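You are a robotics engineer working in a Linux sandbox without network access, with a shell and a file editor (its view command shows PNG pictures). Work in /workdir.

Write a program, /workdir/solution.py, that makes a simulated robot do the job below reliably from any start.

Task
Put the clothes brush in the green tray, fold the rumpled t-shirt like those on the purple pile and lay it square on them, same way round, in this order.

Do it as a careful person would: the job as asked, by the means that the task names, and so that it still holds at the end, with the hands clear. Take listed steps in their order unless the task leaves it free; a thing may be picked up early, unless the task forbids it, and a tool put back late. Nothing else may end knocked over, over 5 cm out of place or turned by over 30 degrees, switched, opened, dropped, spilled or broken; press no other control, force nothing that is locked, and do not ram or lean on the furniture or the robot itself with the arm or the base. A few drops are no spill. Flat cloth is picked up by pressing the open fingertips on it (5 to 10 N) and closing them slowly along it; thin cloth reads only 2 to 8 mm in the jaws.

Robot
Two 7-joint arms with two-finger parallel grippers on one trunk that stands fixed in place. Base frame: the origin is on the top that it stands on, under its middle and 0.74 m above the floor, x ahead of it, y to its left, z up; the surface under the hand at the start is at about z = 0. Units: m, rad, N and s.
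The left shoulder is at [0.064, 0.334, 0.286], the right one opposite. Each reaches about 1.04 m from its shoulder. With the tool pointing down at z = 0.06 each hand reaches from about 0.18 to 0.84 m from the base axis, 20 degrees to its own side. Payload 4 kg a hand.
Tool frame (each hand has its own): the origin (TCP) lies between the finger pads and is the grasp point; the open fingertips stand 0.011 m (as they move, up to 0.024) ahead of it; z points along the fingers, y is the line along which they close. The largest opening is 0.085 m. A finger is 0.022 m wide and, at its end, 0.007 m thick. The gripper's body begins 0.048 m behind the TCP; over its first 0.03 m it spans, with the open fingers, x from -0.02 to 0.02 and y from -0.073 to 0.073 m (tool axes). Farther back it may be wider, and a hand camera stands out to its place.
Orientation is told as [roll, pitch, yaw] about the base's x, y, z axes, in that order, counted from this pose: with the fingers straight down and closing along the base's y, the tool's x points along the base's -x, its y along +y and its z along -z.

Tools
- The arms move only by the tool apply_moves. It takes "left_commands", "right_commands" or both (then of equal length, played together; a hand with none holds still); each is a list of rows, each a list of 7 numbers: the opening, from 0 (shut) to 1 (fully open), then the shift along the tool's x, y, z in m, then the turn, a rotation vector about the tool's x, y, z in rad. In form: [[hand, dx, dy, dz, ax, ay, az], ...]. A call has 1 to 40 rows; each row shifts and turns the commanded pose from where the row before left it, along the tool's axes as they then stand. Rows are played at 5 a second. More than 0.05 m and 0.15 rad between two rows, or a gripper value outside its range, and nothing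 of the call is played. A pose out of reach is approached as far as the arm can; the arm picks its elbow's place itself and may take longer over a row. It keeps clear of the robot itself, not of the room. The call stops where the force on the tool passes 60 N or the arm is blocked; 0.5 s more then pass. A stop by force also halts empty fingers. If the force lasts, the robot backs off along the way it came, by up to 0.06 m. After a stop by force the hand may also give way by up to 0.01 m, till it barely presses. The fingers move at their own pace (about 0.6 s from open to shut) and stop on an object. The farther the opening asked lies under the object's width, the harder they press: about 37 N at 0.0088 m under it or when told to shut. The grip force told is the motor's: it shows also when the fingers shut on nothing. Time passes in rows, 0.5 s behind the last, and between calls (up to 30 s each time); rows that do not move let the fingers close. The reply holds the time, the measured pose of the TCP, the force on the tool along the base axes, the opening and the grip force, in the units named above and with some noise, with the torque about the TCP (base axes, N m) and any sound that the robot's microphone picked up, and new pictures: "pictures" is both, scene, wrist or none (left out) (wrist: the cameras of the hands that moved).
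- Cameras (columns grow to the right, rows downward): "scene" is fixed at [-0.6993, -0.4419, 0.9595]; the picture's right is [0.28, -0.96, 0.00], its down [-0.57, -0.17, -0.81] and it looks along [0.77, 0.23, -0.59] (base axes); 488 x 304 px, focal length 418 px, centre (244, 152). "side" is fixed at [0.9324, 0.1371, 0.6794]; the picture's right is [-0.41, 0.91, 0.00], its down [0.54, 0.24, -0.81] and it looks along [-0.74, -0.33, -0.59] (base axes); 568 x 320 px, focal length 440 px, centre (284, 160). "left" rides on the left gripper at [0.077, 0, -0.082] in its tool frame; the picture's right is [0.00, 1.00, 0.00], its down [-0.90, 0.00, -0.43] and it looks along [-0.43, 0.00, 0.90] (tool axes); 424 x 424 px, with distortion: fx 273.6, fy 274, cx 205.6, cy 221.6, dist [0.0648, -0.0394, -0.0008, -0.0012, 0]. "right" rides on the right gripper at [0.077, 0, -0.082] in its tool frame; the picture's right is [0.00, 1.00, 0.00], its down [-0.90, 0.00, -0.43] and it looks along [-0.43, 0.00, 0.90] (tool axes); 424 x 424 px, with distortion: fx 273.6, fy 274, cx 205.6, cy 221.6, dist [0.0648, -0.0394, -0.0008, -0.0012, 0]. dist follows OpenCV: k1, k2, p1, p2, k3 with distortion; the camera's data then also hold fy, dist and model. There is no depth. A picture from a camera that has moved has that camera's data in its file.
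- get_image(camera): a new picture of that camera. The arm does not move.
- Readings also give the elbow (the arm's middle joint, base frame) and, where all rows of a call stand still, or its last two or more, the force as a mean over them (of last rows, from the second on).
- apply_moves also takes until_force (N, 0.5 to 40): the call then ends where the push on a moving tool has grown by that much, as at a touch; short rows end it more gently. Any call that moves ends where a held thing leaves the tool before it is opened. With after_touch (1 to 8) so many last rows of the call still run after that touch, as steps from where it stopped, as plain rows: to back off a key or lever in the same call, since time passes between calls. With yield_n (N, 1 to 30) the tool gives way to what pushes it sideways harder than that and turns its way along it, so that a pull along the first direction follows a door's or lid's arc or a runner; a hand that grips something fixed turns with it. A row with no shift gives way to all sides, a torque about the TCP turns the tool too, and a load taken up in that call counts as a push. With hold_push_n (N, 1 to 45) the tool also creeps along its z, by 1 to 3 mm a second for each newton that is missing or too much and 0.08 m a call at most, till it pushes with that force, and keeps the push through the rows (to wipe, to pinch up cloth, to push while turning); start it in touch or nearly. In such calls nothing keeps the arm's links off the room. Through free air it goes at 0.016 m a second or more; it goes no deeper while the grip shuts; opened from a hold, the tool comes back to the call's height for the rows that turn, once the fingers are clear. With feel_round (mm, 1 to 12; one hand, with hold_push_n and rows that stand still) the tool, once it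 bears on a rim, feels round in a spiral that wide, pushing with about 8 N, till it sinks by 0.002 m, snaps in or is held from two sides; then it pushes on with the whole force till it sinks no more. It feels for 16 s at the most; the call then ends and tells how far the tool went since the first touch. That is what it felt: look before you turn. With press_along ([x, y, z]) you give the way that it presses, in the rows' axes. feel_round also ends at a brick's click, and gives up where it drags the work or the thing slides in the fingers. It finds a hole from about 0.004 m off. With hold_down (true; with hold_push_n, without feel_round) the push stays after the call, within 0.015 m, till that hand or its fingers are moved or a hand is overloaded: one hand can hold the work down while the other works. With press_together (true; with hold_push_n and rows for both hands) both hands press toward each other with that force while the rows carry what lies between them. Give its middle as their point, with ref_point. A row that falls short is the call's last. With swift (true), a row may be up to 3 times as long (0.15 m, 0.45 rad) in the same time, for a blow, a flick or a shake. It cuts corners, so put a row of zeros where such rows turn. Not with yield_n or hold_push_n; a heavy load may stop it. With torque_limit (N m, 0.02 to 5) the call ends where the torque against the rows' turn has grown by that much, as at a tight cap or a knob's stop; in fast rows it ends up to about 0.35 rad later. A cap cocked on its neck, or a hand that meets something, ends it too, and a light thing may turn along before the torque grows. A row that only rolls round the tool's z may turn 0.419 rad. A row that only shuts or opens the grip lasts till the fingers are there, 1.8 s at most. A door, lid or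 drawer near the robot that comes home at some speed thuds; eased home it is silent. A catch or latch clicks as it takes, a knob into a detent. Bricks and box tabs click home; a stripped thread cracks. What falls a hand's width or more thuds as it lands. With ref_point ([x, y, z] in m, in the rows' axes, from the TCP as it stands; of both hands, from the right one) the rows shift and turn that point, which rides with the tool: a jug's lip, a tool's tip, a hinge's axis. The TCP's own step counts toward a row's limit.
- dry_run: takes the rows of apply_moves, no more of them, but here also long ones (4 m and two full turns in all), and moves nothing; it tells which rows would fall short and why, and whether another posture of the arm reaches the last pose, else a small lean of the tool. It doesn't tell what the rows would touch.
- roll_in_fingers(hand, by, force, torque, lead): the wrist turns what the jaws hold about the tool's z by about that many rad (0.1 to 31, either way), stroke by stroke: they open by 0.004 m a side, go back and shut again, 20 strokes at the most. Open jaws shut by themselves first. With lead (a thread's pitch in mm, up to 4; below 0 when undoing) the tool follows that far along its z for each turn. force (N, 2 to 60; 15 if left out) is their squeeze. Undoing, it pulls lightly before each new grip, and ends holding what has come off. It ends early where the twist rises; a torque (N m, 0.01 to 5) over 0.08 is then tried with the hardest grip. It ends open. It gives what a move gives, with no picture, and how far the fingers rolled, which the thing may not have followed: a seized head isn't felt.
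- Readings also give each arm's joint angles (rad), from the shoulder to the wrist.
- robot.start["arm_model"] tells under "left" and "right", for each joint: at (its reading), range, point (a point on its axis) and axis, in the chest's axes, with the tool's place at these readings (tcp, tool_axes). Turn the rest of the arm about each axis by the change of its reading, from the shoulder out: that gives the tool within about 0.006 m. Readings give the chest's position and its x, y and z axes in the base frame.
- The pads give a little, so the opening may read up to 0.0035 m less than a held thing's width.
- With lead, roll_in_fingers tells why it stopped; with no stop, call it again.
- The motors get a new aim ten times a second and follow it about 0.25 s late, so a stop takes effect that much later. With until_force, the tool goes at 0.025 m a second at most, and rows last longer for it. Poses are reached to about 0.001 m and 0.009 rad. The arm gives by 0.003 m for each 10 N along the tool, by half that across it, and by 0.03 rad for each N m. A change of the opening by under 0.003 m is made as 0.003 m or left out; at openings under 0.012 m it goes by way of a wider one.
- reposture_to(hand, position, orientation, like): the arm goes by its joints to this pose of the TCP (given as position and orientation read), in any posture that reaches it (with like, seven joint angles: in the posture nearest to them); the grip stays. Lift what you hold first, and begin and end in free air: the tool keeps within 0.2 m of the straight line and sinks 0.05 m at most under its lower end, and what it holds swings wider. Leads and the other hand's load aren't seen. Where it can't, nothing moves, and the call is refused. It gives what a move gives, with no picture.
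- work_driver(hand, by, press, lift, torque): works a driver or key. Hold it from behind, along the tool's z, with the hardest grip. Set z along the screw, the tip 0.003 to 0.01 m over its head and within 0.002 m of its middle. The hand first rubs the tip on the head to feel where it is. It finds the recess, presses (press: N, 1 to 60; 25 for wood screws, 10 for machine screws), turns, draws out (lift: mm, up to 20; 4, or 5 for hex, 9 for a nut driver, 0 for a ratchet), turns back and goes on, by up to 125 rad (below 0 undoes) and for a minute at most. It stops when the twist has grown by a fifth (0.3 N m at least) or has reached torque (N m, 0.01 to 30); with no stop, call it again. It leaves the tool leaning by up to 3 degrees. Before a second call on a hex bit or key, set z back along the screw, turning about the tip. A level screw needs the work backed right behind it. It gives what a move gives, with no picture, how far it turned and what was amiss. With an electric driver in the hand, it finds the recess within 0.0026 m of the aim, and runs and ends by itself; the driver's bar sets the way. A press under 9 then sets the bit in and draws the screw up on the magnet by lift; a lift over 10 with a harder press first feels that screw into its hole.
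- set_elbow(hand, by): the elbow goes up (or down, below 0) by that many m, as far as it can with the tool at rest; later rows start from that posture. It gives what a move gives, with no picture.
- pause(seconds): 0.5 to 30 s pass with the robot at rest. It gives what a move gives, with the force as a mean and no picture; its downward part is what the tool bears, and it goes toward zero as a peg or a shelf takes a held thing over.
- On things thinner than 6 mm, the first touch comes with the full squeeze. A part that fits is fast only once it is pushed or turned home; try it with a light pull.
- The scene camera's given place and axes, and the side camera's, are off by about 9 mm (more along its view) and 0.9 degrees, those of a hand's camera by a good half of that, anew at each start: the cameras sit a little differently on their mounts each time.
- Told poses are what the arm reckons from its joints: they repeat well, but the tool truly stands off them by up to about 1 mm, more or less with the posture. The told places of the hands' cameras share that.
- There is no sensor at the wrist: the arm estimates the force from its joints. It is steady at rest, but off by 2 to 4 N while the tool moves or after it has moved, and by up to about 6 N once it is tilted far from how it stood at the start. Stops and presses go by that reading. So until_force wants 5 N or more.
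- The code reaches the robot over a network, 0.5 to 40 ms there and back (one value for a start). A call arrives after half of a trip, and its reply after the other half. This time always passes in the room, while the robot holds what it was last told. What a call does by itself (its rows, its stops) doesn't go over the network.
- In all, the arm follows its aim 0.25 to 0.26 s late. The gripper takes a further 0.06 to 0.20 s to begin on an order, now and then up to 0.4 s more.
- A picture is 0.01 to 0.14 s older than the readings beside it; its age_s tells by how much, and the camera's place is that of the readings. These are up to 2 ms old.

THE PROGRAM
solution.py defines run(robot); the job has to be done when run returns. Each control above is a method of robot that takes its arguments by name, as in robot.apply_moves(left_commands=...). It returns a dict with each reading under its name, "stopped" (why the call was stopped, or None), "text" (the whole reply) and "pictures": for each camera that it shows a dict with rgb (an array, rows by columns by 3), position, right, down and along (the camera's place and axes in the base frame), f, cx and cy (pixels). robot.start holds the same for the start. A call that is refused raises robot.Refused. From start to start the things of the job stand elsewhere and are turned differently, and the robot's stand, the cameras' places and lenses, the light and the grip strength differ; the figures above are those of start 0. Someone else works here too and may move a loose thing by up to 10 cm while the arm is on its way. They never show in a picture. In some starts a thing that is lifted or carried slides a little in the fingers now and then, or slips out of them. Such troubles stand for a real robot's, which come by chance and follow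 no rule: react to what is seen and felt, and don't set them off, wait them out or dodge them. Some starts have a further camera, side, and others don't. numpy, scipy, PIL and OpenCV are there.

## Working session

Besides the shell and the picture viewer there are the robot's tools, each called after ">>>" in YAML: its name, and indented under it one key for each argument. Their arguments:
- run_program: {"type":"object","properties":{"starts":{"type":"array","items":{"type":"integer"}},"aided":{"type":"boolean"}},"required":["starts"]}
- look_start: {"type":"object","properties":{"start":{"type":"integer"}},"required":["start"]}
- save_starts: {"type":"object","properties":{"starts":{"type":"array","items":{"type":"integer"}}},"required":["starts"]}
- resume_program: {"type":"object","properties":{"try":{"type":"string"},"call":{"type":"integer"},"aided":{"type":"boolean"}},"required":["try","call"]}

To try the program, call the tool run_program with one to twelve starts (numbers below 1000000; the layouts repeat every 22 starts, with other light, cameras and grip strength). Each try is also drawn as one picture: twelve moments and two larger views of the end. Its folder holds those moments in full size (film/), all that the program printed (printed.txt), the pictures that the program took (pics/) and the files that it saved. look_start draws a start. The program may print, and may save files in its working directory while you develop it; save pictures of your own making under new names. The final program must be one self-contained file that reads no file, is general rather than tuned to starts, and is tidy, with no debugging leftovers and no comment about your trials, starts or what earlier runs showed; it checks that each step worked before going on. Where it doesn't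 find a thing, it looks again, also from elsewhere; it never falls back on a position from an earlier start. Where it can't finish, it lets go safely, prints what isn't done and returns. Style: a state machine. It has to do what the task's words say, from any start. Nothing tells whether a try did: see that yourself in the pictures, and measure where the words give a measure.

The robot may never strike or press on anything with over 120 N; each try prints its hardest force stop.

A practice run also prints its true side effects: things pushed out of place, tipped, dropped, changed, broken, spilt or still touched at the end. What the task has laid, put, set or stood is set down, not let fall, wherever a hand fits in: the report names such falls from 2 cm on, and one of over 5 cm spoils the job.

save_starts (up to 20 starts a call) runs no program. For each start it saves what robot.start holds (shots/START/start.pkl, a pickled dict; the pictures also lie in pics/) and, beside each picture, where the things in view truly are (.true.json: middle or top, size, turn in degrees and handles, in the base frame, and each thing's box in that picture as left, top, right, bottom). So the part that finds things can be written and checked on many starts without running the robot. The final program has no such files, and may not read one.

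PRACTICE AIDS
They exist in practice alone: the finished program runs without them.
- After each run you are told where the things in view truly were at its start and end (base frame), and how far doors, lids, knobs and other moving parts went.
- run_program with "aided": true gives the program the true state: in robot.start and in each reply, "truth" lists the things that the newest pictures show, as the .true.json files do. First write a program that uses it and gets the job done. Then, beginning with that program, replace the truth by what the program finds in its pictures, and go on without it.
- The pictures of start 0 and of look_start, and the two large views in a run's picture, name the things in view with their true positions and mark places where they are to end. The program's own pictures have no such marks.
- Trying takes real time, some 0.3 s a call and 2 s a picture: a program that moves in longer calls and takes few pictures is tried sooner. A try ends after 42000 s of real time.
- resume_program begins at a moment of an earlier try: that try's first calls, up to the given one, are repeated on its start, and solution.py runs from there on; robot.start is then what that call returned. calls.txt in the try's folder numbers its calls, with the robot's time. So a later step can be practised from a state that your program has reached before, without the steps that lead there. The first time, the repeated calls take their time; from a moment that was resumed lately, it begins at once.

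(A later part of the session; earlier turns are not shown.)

View /workdir/tmp/b.png

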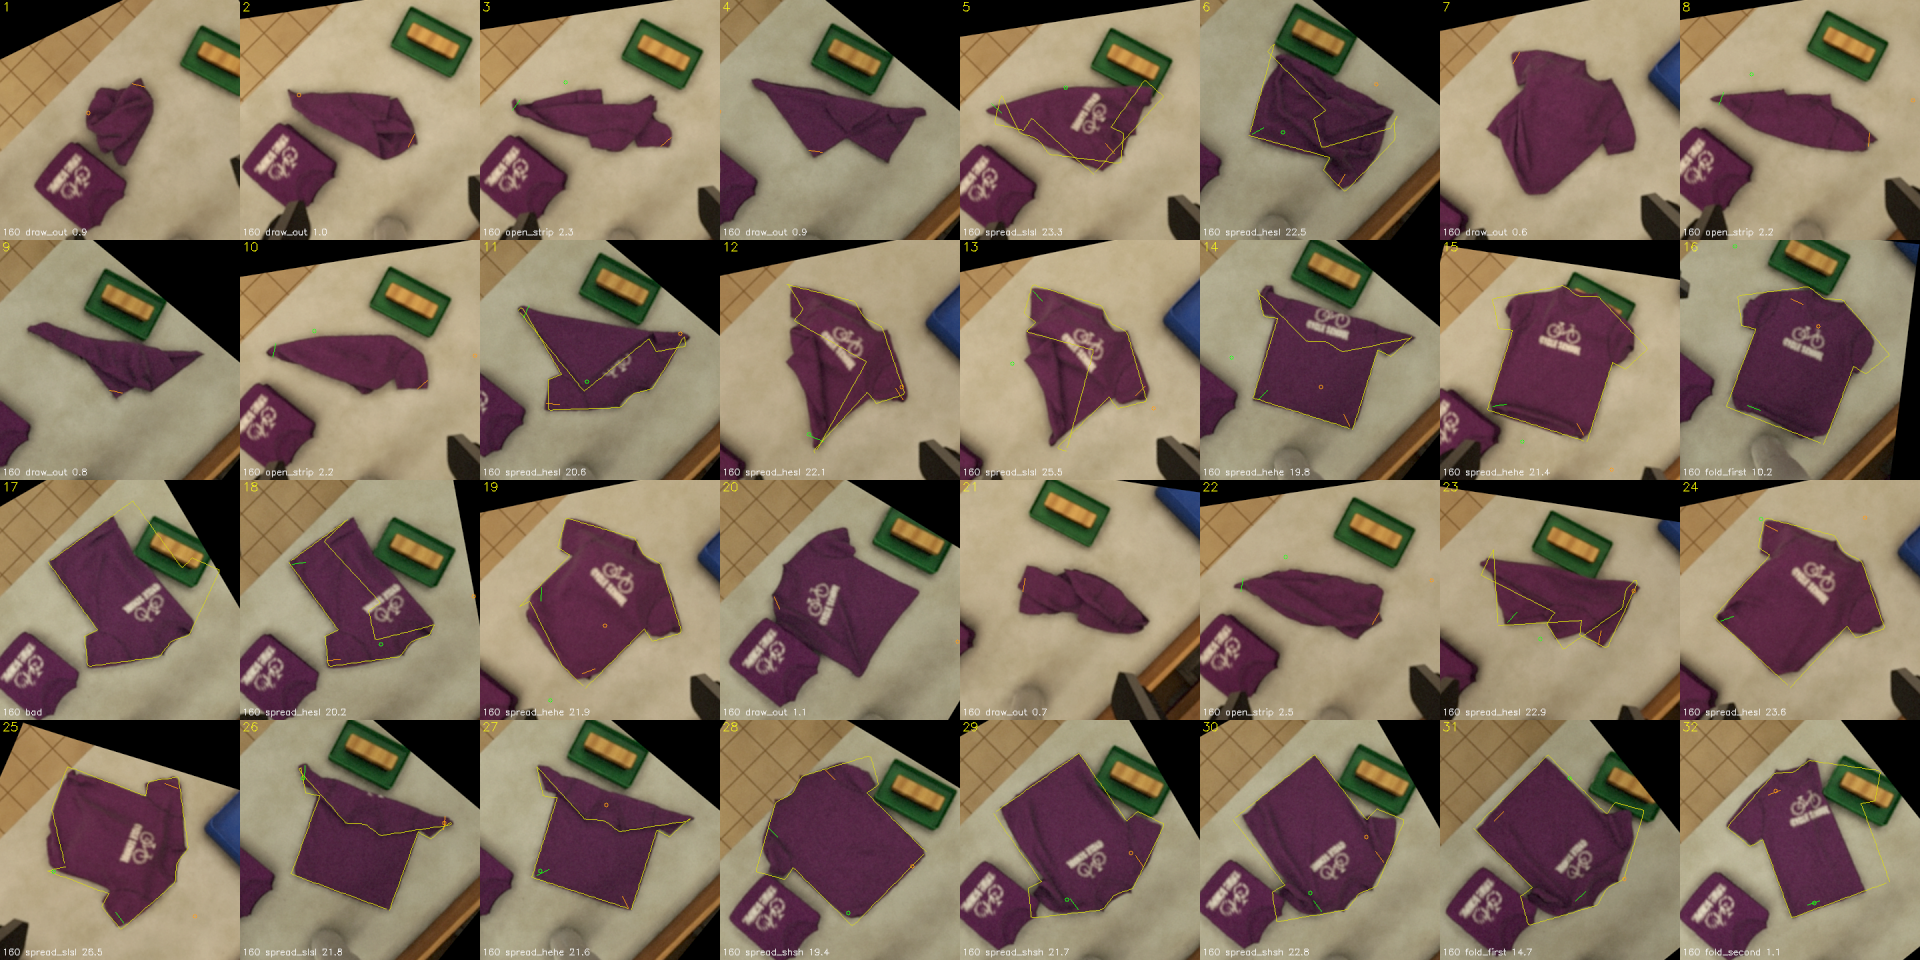

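View /workdir/tmp/a.png

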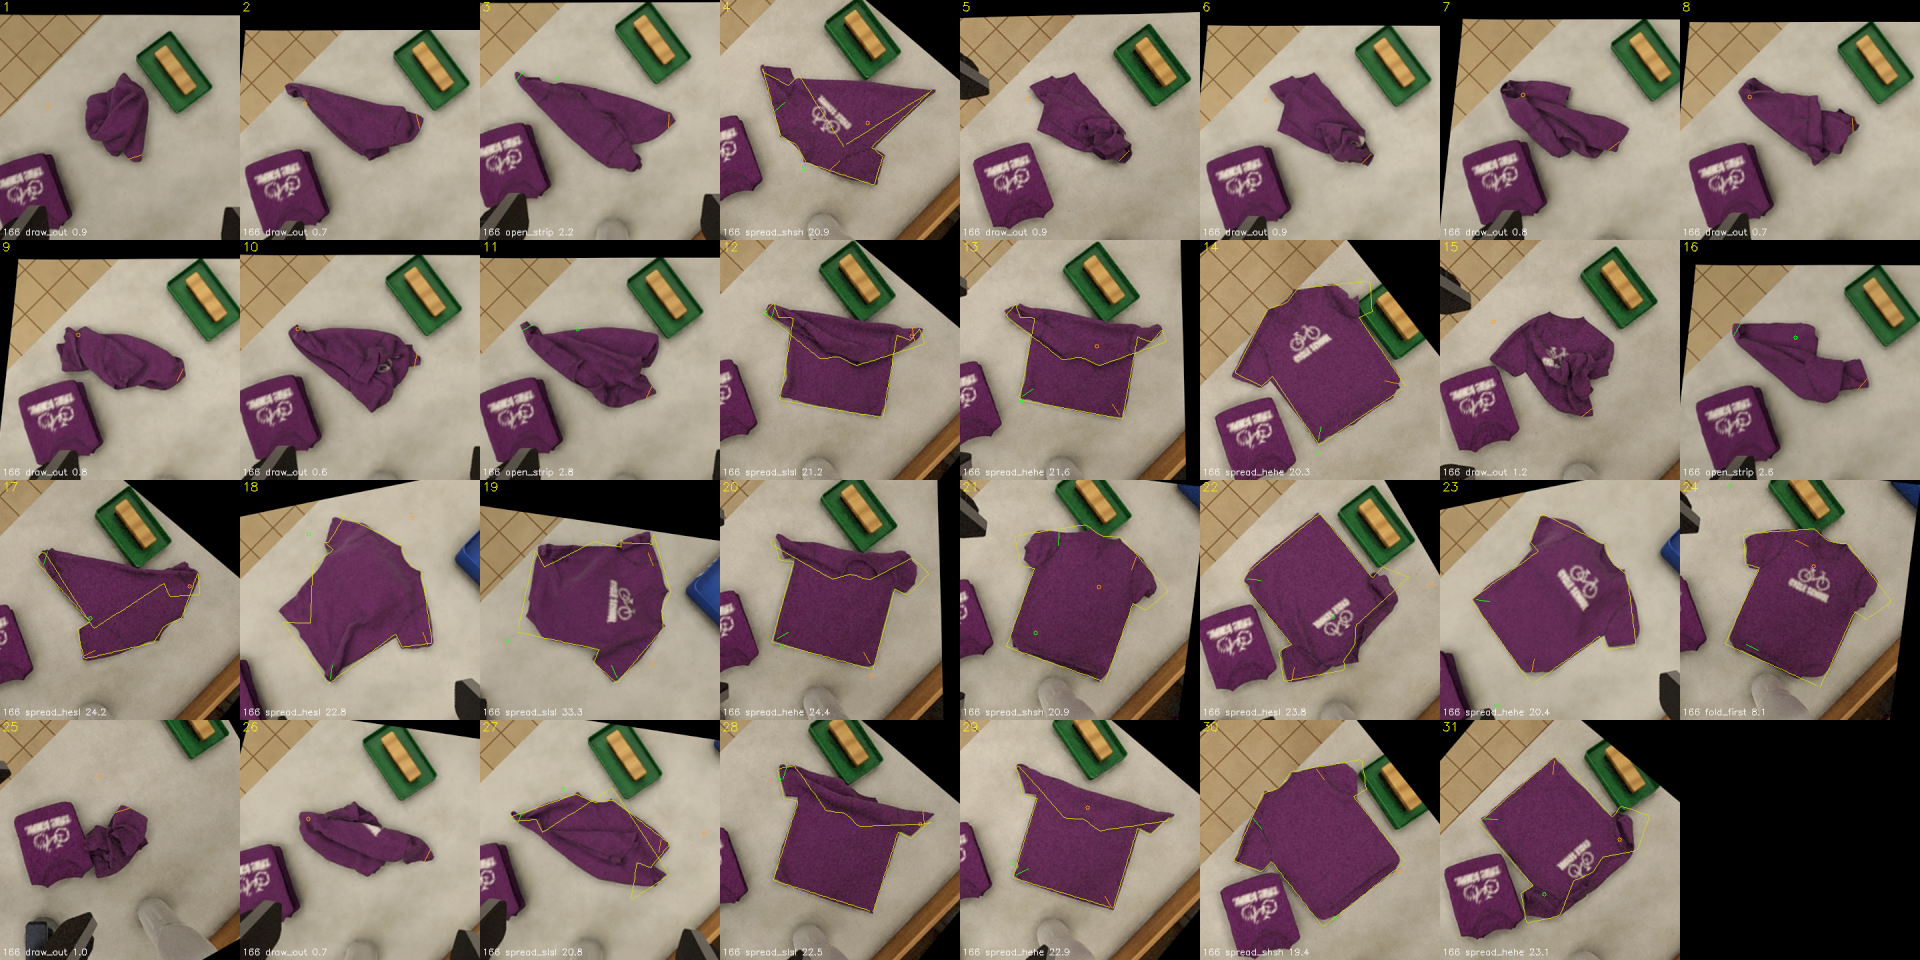

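```bash
cd /workdir && wc dev/src/*.py && cat dev/src/10_geometry.py dev/src/20_arms.py
```

```text
  167   653  5295 dev/src/10_geometry.py
  284  1690 14613 dev/src/20_arms.py
  327  2136 17865 dev/src/30_sight.py
  250  1618 12574 dev/src/40_shirt.py
  115   784  5945 dev/src/45_paths.py
   34   215  1774 dev/src/48_brush.py
  329  2420 19125 dev/src/50_plans.py
  449  2192 22152 dev/src/60_job.py
 1955 11708 99343 total
"""Put the clothes brush in the green tray, then fold the t-shirt and lay it on its pile.

Points and directions on the table are complex numbers, x + iy in the base frame.
The job itself is the state machine `Job` at the end of this file.
"""
from dataclasses import dataclass, replace

import cv2
import numpy as np
from scipy import ndimage, stats
from scipy.spatial.transform import Rotation, Slerp


class Setback(Exception):
    """A step did not work out; the job lets go, looks again and carries on."""


# ----------------------------------------------------------------------------- plane geometry

CELL = 0.004
CORNER = -0.5 - 1.1j
GRID = CORNER + CELL * (np.arange(400)[:, None] + 1j * np.arange(550))


def unit(z):
    return z / np.maximum(np.abs(z), 1e-9)


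def dot(a, b):
    return (np.conj(a) * b).real


def cross(a, b):
    """Positive where b points to the left of a."""
    return (np.conj(a) * b).imag


def mirror(z, point, along):
    return point + along ** 2 * np.conj(z - point)


def off_segment(z, a, b):
    share = np.clip(dot(b - a, z - a) / np.maximum(np.abs(b - a) ** 2, 1e-9), 0, 1)
    return np.abs(z - a - share * (b - a))


def ramp(value, good, bad):
    """A cost that is 0 up to `good` and passes 1 at `bad`."""
    return np.clip((value - good) / (bad - good), 0, None) ** 2


def xyz(z, height):
    return np.stack(np.broadcast_arrays(np.real(z), np.imag(z), height), -1)


def flat(position):
    return position[..., 0] + 1j * position[..., 1]


def cell(z):
    index = (np.asarray(z) - CORNER) / CELL + (0.5 + 0.5j)
    return (np.clip(index.real, 0, GRID.shape[0] - 1).astype(int),
            np.clip(index.imag, 0, GRID.shape[1] - 1).astype(int))


def at(field, z):
    return field[cell(z)]


def between_cells(field, z):
    index = (z - CORNER) / CELL
    return ndimage.map_coordinates(field, [index.real, index.imag], order=1, mode="nearest")


def outside(mask):
    """Signed distance to the mask's edge, negative within it."""
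    def depth(region):
        steps = cv2.distanceTransform(region.astype(np.uint8), cv2.DIST_L2, cv2.DIST_MASK_PRECISE)
        return np.clip(steps - 0.5, 0, 500) * CELL
    return depth(~mask) - depth(mask)


def drawn(polygon):
    """The cells whose centres lie in the polygon."""
    index = (polygon - CORNER) / CELL
    low = np.maximum(np.floor([index.real.min(), index.imag.min()]), 0).astype(int)
    high = np.maximum(np.ceil([index.real.max(), index.imag.max()]) + 1, 0).astype(int)
    window = slice(low[0], high[0]), slice(low[1], high[1])
    spokes = polygon[:, None, None] - GRID[window]
    mask = np.zeros(GRID.shape, bool)
    mask[window] = np.abs(np.angle(np.roll(spokes, -1, 0) * np.conj(spokes)).sum(0)) > np.pi
    return mask


def opened(mask, radius):
    return outside(outside(mask) < -radius) < radius


def closed(mask, radius):
    return ~opened(~mask, radius)


def area(mask):
    return mask.sum() * CELL ** 2


def patches(mask, least):
    """The connected parts of a mask that have at least this area, largest first."""
    labels, _ = ndimage.label(mask)
    sizes = np.bincount(labels.ravel())[1:] * CELL ** 2
    return [labels == k + 1 for k in np.argsort(-sizes) if sizes[k] >= least]


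def border(mask):
    contours, _ = cv2.findContours(mask.astype(np.uint8), cv2.RETR_EXTERNAL, cv2.CHAIN_APPROX_NONE)
    contour = max(contours, key=len)[:, 0]
    return GRID[contour[:, 1], contour[:, 0]]


def hull(points):
    """The convex hull, anticlockwise."""
    return points[cv2.convexHull(np.float32(xyz(points, 0)[:, :2]), returnPoints=False)[:, 0]]


def spaced(polygon, count):
    """So many points, evenly spread round a closed polygon."""
    ring = np.append(polygon, polygon[0])
    way = np.append(0, np.cumsum(np.abs(np.diff(ring))))
    return np.interp(np.arange(count) * way[-1] / count, way, ring)


@dataclass
class Box:
    """A rectangle on the table; `along` is the unit direction of its length."""
    centre: complex
    along: complex
    length: float
    width: float

    @classmethod
    def around(cls, mask):
        centre, size, degrees = cv2.minAreaRect(np.float32(xyz(GRID[mask], 0)[:, :2]))
        along = np.exp(1j * np.radians(degrees + (0 if size[0] > size[1] else 90)))
        return cls(complex(*centre), along, max(size) + CELL / 2, min(size) + CELL / 2)

    def corners(self, margin=0.0):
        ends, sides = np.array([1, 1, -1, -1]), np.array([-1j, 1j, 1j, -1j])
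        return self.centre + self.along * (ends * (self.length / 2 + margin) + sides * (self.width / 2 + margin))

    def mask(self, margin=0.0):
        return drawn(self.corners(margin))


def minimise(cost, guesses, spread, keep=6, rounds=16, trials=48):
    """Refine the best guesses (rows of parameters) by a shrinking random search."""
    rng = np.random.default_rng(0)
    best = guesses[np.argsort(cost(guesses))[:keep]]
    for scale in np.geomspace(1, 0.06, rounds):
        steps = rng.normal(size=(len(best), trials, len(spread))) * scale * np.asarray(spread)
        steps[:, 0] = 0
        tried = best[:, None] + steps
        costs = cost(tried.reshape(-1, len(spread))).reshape(len(best), trials)
        best = tried[np.arange(len(best)), costs.argmin(1)]
    costs = costs.min(1)
    return best[costs.argmin()], costs.min()


# ----------------------------------------------------------------------------- the arms

HANDS = ("left", "right")
OTHER = {"left": "right", "right": "left"}
SIDE = {"left": 1, "right": -1}
BASE = {"left": 0.06 + 0.33j, "right": 0.06 - 0.33j}
JOINT_SIGNS = {"left": np.array([-1, 1, 1, 1, 1, 1, 1]), "right": np.array([1, 1, -1, 1, -1, 1, -1])}
SHOULDER_HEIGHT, UPPER_ARM, FOREARM, WRIST_TO_TCP = 0.2857, 0.4208, 0.3143, 0.3095
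FULL_OPENING, FINGER_WIDTH = 0.085, 0.022
CAMERA_IN_TOOL = np.array([0.077, 0, -0.082])
CAMERA_PITCH = 0.446
HALF_TURN = np.diag([-1.0, -1, 1])
POINTING_DOWN = np.diag([-1.0, 1, -1])
# Balls that cover the wrist, the gripper and its camera (tool frame), and the mast: x, y, z, radius.
HAND_BALLS = np.array([[0, 0, -0.24, 0.048], [0, 0, -0.17, 0.045], [-0.01, 0, -0.11, 0.046],
                       [0.055, 0.022, -0.155, 0.025], [0.055, -0.022, -0.155, 0.025], [0.08, 0, -0.095, 0.027],
                       [0, 0.04, -0.06, 0.03], [0, -0.04, -0.06, 0.03],
                       [0, 0.025, 0.005, 0.014], [0, -0.025, 0.005, 0.014]])
FINGER_BALLS = 2  # the last ones
MAST_BALLS = np.linspace([0, 0, 0.02, 0.052], [-0.15, 0, 0.9, 0.035], 14)


def turn_about(axis, angle):
    """Rotation matrices about x (0), y (1) or z (2)."""
    matrix = np.zeros(np.shape(angle) + (3, 3))
    i, j = (axis + 1) % 3, (axis + 2) % 3
    matrix[..., axis, axis] = 1
    matrix[..., i, i] = matrix[..., j, j] = np.cos(angle)
    matrix[..., j, i] = np.sin(angle)
    matrix[..., i, j] = -np.sin(angle)
    return matrix


def tool_axes(yaw, lean=0j):
    """Fingers down with the camera towards `yaw`, then tipped towards `lean` by its length."""
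    towards = np.angle(lean)
    return (turn_about(2, towards) @ turn_about(1, -np.abs(lean)) @ turn_about(2, yaw - towards)
            @ HALF_TURN @ POINTING_DOWN)


def angles_between(axes, other_axes):
    return np.arccos(np.clip(((axes * other_axes).sum((-1, -2)) - 1) / 2, -1, 1))


def forward(hand, joints):
    """Elbow, wrist, TCP and tool axes at these joint angles."""
    q = np.moveaxis(joints, -1, 0)
    axes = turn_about(2, q[0]) @ turn_about(1, q[1])
    elbow = xyz(BASE[hand], SHOULDER_HEIGHT) + UPPER_ARM * axes[..., 2]
    axes = axes @ turn_about(2, q[2]) @ turn_about(1, q[3])
    wrist = elbow + FOREARM * axes[..., 2]
    axes = axes @ turn_about(2, q[4]) @ turn_about(1, q[5]) @ turn_about(2, q[6]) @ HALF_TURN
    return elbow, wrist, wrist + WRIST_TO_TCP * axes[..., 2], axes


def posture(hand, position, axes):
    """Joint angles for a pose with the elbow up, and their strain: over 1 is out of reach."""
    wrist = position - WRIST_TO_TCP * axes[..., 2] - xyz(BASE[hand], SHOULDER_HEIGHT)
    reach = np.linalg.norm(wrist, axis=-1)
    swing = np.angle(flat(wrist))
    bend = np.arccos(np.clip((reach ** 2 - UPPER_ARM ** 2 - FOREARM ** 2) / (2 * UPPER_ARM * FOREARM), -1, 1))
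    lift = (np.arctan2(np.abs(flat(wrist)), wrist[..., 2])
            - np.arctan2(FOREARM * np.sin(bend), UPPER_ARM + FOREARM * np.cos(bend)))
    rest = turn_about(1, -lift - bend) @ turn_about(2, -swing) @ axes @ HALF_TURN
    twist = np.arctan2(rest[..., 1, 2], rest[..., 0, 2])
    nod = np.arccos(np.clip(rest[..., 2, 2], -1, 1))
    roll = np.arctan2(rest[..., 2, 1], -rest[..., 2, 0])
    strain = (ramp(reach, 0.70, 0.729) + ramp(reach, 0.29, 0.255) + ramp(np.abs(flat(wrist)), 0.1, 0.04)
              + ramp(np.abs(swing), 1.9, 2.6) + ramp(np.abs(twist), 1.0, 2.0) + ramp(nod, 1.78, 1.98)
              + ramp(nod, 0.45, 0.15) + ramp(np.abs(roll), 2.1, 2.8) + ramp(lift, -0.15, -0.6))
    return np.stack([swing, lift, 0 * swing, bend, twist, nod, roll], -1), strain


def lean_table():
    """The outward lean of the tool that an arm needs, by distance and height in centimetres."""
    distance, height, lean = np.meshgrid(np.arange(56) / 50, np.arange(41) / 50, np.linspace(-0.9, 1.5, 41),
                                         indexing="ij")
    _, strain = posture("left", xyz(BASE["left"] + distance, height), tool_axes(0.0, lean + 0j))
    best = lean[0, 0][(lean ** 2 + 2 * strain).argmin(-1)]
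    return ndimage.gaussian_filter(best, 0.8, mode="nearest")


LEAN_TABLE = lean_table()


def easy_lean(hand, point, height):
    outward = point - BASE[hand]
    return unit(outward) * ndimage.map_coordinates(LEAN_TABLE, [np.abs(outward) * 50, height * 50], order=1,
                                                   mode="nearest")


def through(keys, steps):
    """Rows that run evenly from each key row to the next, in so many steps for each."""
    keys = np.array(keys, float)
    return np.vstack([keys[:1]] + [np.linspace(a, b, n + 1)[1:] for a, b, n in zip(keys[:-1], keys[1:], steps)])


def body(hand, joints, slack=0.0):
    """Balls that cover an arm. `slack` allows for the elbow, whose place the arm picks itself."""
    elbow, wrist, tcp, axes = forward(hand, joints)
    shoulder = xyz(BASE[hand], SHOULDER_HEIGHT) + 0 * elbow
    play = slack * np.sin(joints[..., 3] / 2)
    links = [(shoulder * [1, 1, share], 0.05) for share in (0.1, 0.4, 0.7, 1)]
    links += [(shoulder + share * (elbow - shoulder), 0.052 + share * play) for share in (0.2, 0.4, 0.6, 0.8, 1)]
    links += [(wrist + share * (elbow - wrist), 0.05 + share * play) for share in (0.75, 0.5, 0.25, 0)]
    links += [(tcp + axes @ ball[:3], ball[3]) for ball in HAND_BALLS]
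    return np.stack([np.concatenate([centre, (radius + 0 * play)[..., None]], -1) for centre, radius in links], -2)


def gap_between(balls, other_balls):
    a, b = np.float32(balls[..., :, None, :]), np.float32(other_balls[..., None, :, :])
    squares = sum((a[..., k] - b[..., k]) ** 2 for k in range(3))
    return (np.sqrt(squares) - a[..., 3] - b[..., 3]).min((-1, -2))


def parked(hand):
    """A posture above the arm's own base, off to its side."""
    outward = np.exp(1j * SIDE[hand])
    return posture(hand, xyz(BASE[hand] + 0.3 * outward, 0.46), tool_axes(np.angle(outward), 0.35 * outward))[0]


RESTS = {hand: parked(hand) for hand in HANDS}


class Arms:
    """Plays paths of absolute poses, and keeps the arms off each other and off the site."""

    ELBOW_SLACK = 0.04

    def __init__(self, robot, site):
        self.robot, self.site, self.reply = robot, site, robot.start
        self.pose = {hand: self.measured(hand) for hand in HANDS}
        self.opening = {hand: self.width(hand) for hand in HANDS}

    def measured(self, hand):
        axes = Rotation.from_euler("xyz", self.reply[hand + "_orientation"]).as_matrix() @ POINTING_DOWN
        return np.array(self.reply[hand + "_position"]), axes

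    def joints(self, hand):
        return np.array(self.reply[hand + "_joint angles"]) * JOINT_SIGNS[hand]

    def width(self, hand):
        return self.reply[hand + "_grip_width"]

    def holds(self, hand):
        """Whether the fingers were told to shut and have something between them."""
        return self.opening[hand] < 0.027 and self.width(hand) > self.opening[hand] + 0.001

    def play(self, paths, opening=None, **options):
        """Follow {hand: (positions, axes)} with {hand: a width, or one for each row}; tell why it stopped."""
        count = len(next(iter(paths.values()))[0])
        for first in range(0, count, 40):
            commands = {}
            for hand, (positions, axes) in paths.items():
                widths = np.broadcast_to((opening or {}).get(hand, self.opening[hand]), count)
                rows = commands[hand + "_commands"] = []
                for k in range(first, min(first + 40, count)):
                    position, frame = self.pose[hand]
                    rows.append([min(float(widths[k]) / FULL_OPENING, 1.0),
                                 *(frame.T @ (positions[k] - position)).tolist(),
                                 *Rotation.from_matrix(frame.T @ axes[k]).as_rotvec().tolist()])
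                    self.pose[hand], self.opening[hand] = (positions[k], axes[k]), widths[k]
            missed = self.send(commands, options)
            if self.reply["stopped"]:
                return self.reply["stopped"]
            if missed > 0.025:
                return "a pose was out of reach"
        return None

    def send(self, commands, options):
        """Make one call, and return how far the hands ended from their aims."""
        try:
            self.reply = self.robot.apply_moves(**commands, **options)
        except self.robot.Refused as refusal:
            self.pose = {hand: self.measured(hand) for hand in HANDS}
            raise Setback(f"a move was refused ({refusal})") from refusal
        return self.note_misses()

    def note_misses(self):
        worst = 0.0
        for hand in HANDS:
            position, axes = self.measured(hand)
            missed = np.linalg.norm(position - self.pose[hand][0])
            if missed > 0.008 or angles_between(axes, self.pose[hand][1]) > 0.04 or self.reply["stopped"]:
                self.pose[hand] = position, axes
            worst = max(worst, missed)
        return worst

    def follow(self, paths, opening=None, **options):
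        """Like play, but a stop is a setback."""
        stopped = self.play(paths, opening, **options)
        if stopped:
            raise Setback(stopped)

    def straight(self, shifts, step=0.04, rows=1):
        """Paths that shift the hands by {hand: vector} without turning them."""
        rows = int(max([rows] + [np.ceil(np.linalg.norm(shift) / step) for shift in shifts.values()]))
        return {hand: (self.pose[hand][0] + np.arange(1, rows + 1)[:, None] / rows * np.asarray(shift),
                       [self.pose[hand][1]] * rows) for hand, shift in shifts.items()}

    def set_fingers(self, hands, width):
        self.follow(self.straight(dict.fromkeys(hands, np.zeros(3))), dict.fromkeys(hands, width))

    def trace(self, paths, step, **options):
        """Run from where the hands are through {hand: (positions, axes)}, by at most `step` a row."""
        swift = step > 0.045
        paths = {hand: [np.concatenate([[now], later]) for now, later in zip(self.pose[hand], path)]
                 for hand, path in paths.items()}
        effort = np.max([np.hypot(np.linalg.norm(np.diff(positions, axis=0), axis=1) / step,
                                  angles_between(axes[1:], axes[:-1]) / (0.25 if swift else 0.135))
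                         for positions, axes in paths.values()], 0)
        effort = np.append(0, np.cumsum(effort + 1e-6))
        moments = np.linspace(0, effort[-1], int(np.ceil(effort[-1])) + 1)[1:]
        self.follow({hand: (np.stack([np.interp(moments, effort, column) for column in positions.T], -1),
                            Slerp(effort, Rotation.from_matrix(axes))(moments).as_matrix())
                     for hand, (positions, axes) in paths.items()}, swift=swift, **options)

    def rise(self, hands, height=0.16):
        """Take the hands straight up to this height."""
        shifts = {hand: [0, 0, height - self.pose[hand][0][2]] for hand in hands
                  if self.pose[hand][0][2] < height - 0.01}
        if shifts:
            self.play(self.straight(shifts))

    def travel(self, goals, opening=FULL_OPENING):
        """Go through free air to {hand: (position, axes)}; a hand without a goal parks. Empty hands open."""
        ends = {hand: posture(hand, *goals[hand])[0] if hand in goals else RESTS[hand] for hand in HANDS}
        routes = []
        for first, second in OTHER.items():
            last = [(second, ends[second]), (first, ends[first])]
            routes += [last, [(first, RESTS[first])] + last, [(first, RESTS[first]), (second, RESTS[second])] + last]
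        room, route = max(((self.room_on_the_way(route), route) for route in map(self.round_the_site, routes)),
                          key=lambda entry: min(entry[0], 0.03) - 0.002 * len(entry[1]))
        if room < 0:
            raise Setback("there is no free way for the arms")
        for hand, joints in route:
            self.swing(hand, joints)
        exact = {hand: ([position], [axes]) for hand, (position, axes) in goals.items()}
        if exact:
            self.follow(exact, {hand: opening for hand in goals if not self.holds(hand)})

    def round_the_site(self, route):
        """The route with the arm drawn in for each leg that would otherwise sweep over something."""
        joints, legs = {hand: self.joints(hand) for hand in HANDS}, []
        for hand, end in route:
            gaps = self.site.gap(body(hand, np.linspace(joints[hand], end, 16)))
            if gaps.min() < min(gaps[0], gaps[-1], 0.02) - 0.005:
                legs += [(hand, np.append(swing, RESTS[hand][1:])) for swing in (joints[hand][0], end[0])]
            legs.append((hand, end))
            joints[hand] = end
        return legs

    def room_on_the_way(self, route):
        """The least room that the arms have if their joints move evenly, one arm at a time."""
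        joints, room = {hand: self.joints(hand) for hand in HANDS}, np.inf
        for hand, end in route:
            path, joints[hand] = np.linspace(joints[hand], end, 16), end
            balls = body(hand, path)
            gaps = np.min([gap_between(balls, body(OTHER[hand], joints[OTHER[hand]])), self.site.gap(balls),
                           forward(hand, path)[2][:, 2] - 0.07], 0)
            room = min(room, gaps[1:].min() - min(gaps[0] - 0.005, 0))
        return room

    def swing(self, hand, end):
        """Take one arm to a posture by its joints, in legs that are nearly straight."""
        start = self.joints(hand)
        if np.abs(end - start).max() < 0.05:
            return
        way = forward(hand, np.linspace(start, end, 9))[2]
        bow = np.linalg.norm(way - np.linspace(way[0], way[-1], 9), axis=1).max()
        for joints in np.linspace(start, end, int(np.sqrt(bow / 0.14)) + 2)[1:]:
            position, axes = forward(hand, joints)[2:]
            try:
                self.reply = self.robot.reposture_to(
                    hand=hand, position=position.tolist(), like=(joints * JOINT_SIGNS[hand]).tolist(),
                    orientation=Rotation.from_matrix(axes @ POINTING_DOWN.T).as_euler("xyz").tolist())
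            except self.robot.Refused:
                steps = int(np.abs(joints - self.joints(hand)).sum() / 0.1) + 2
                self.follow({hand: forward(hand, np.linspace(self.joints(hand), joints, steps)[1:])[2:]}, swift=True)
                continue
            self.pose[hand] = position, axes
            if self.note_misses() > 0.025 or self.reply["stopped"]:
                raise Setback(self.reply["stopped"] or "a posture was not reached")
```

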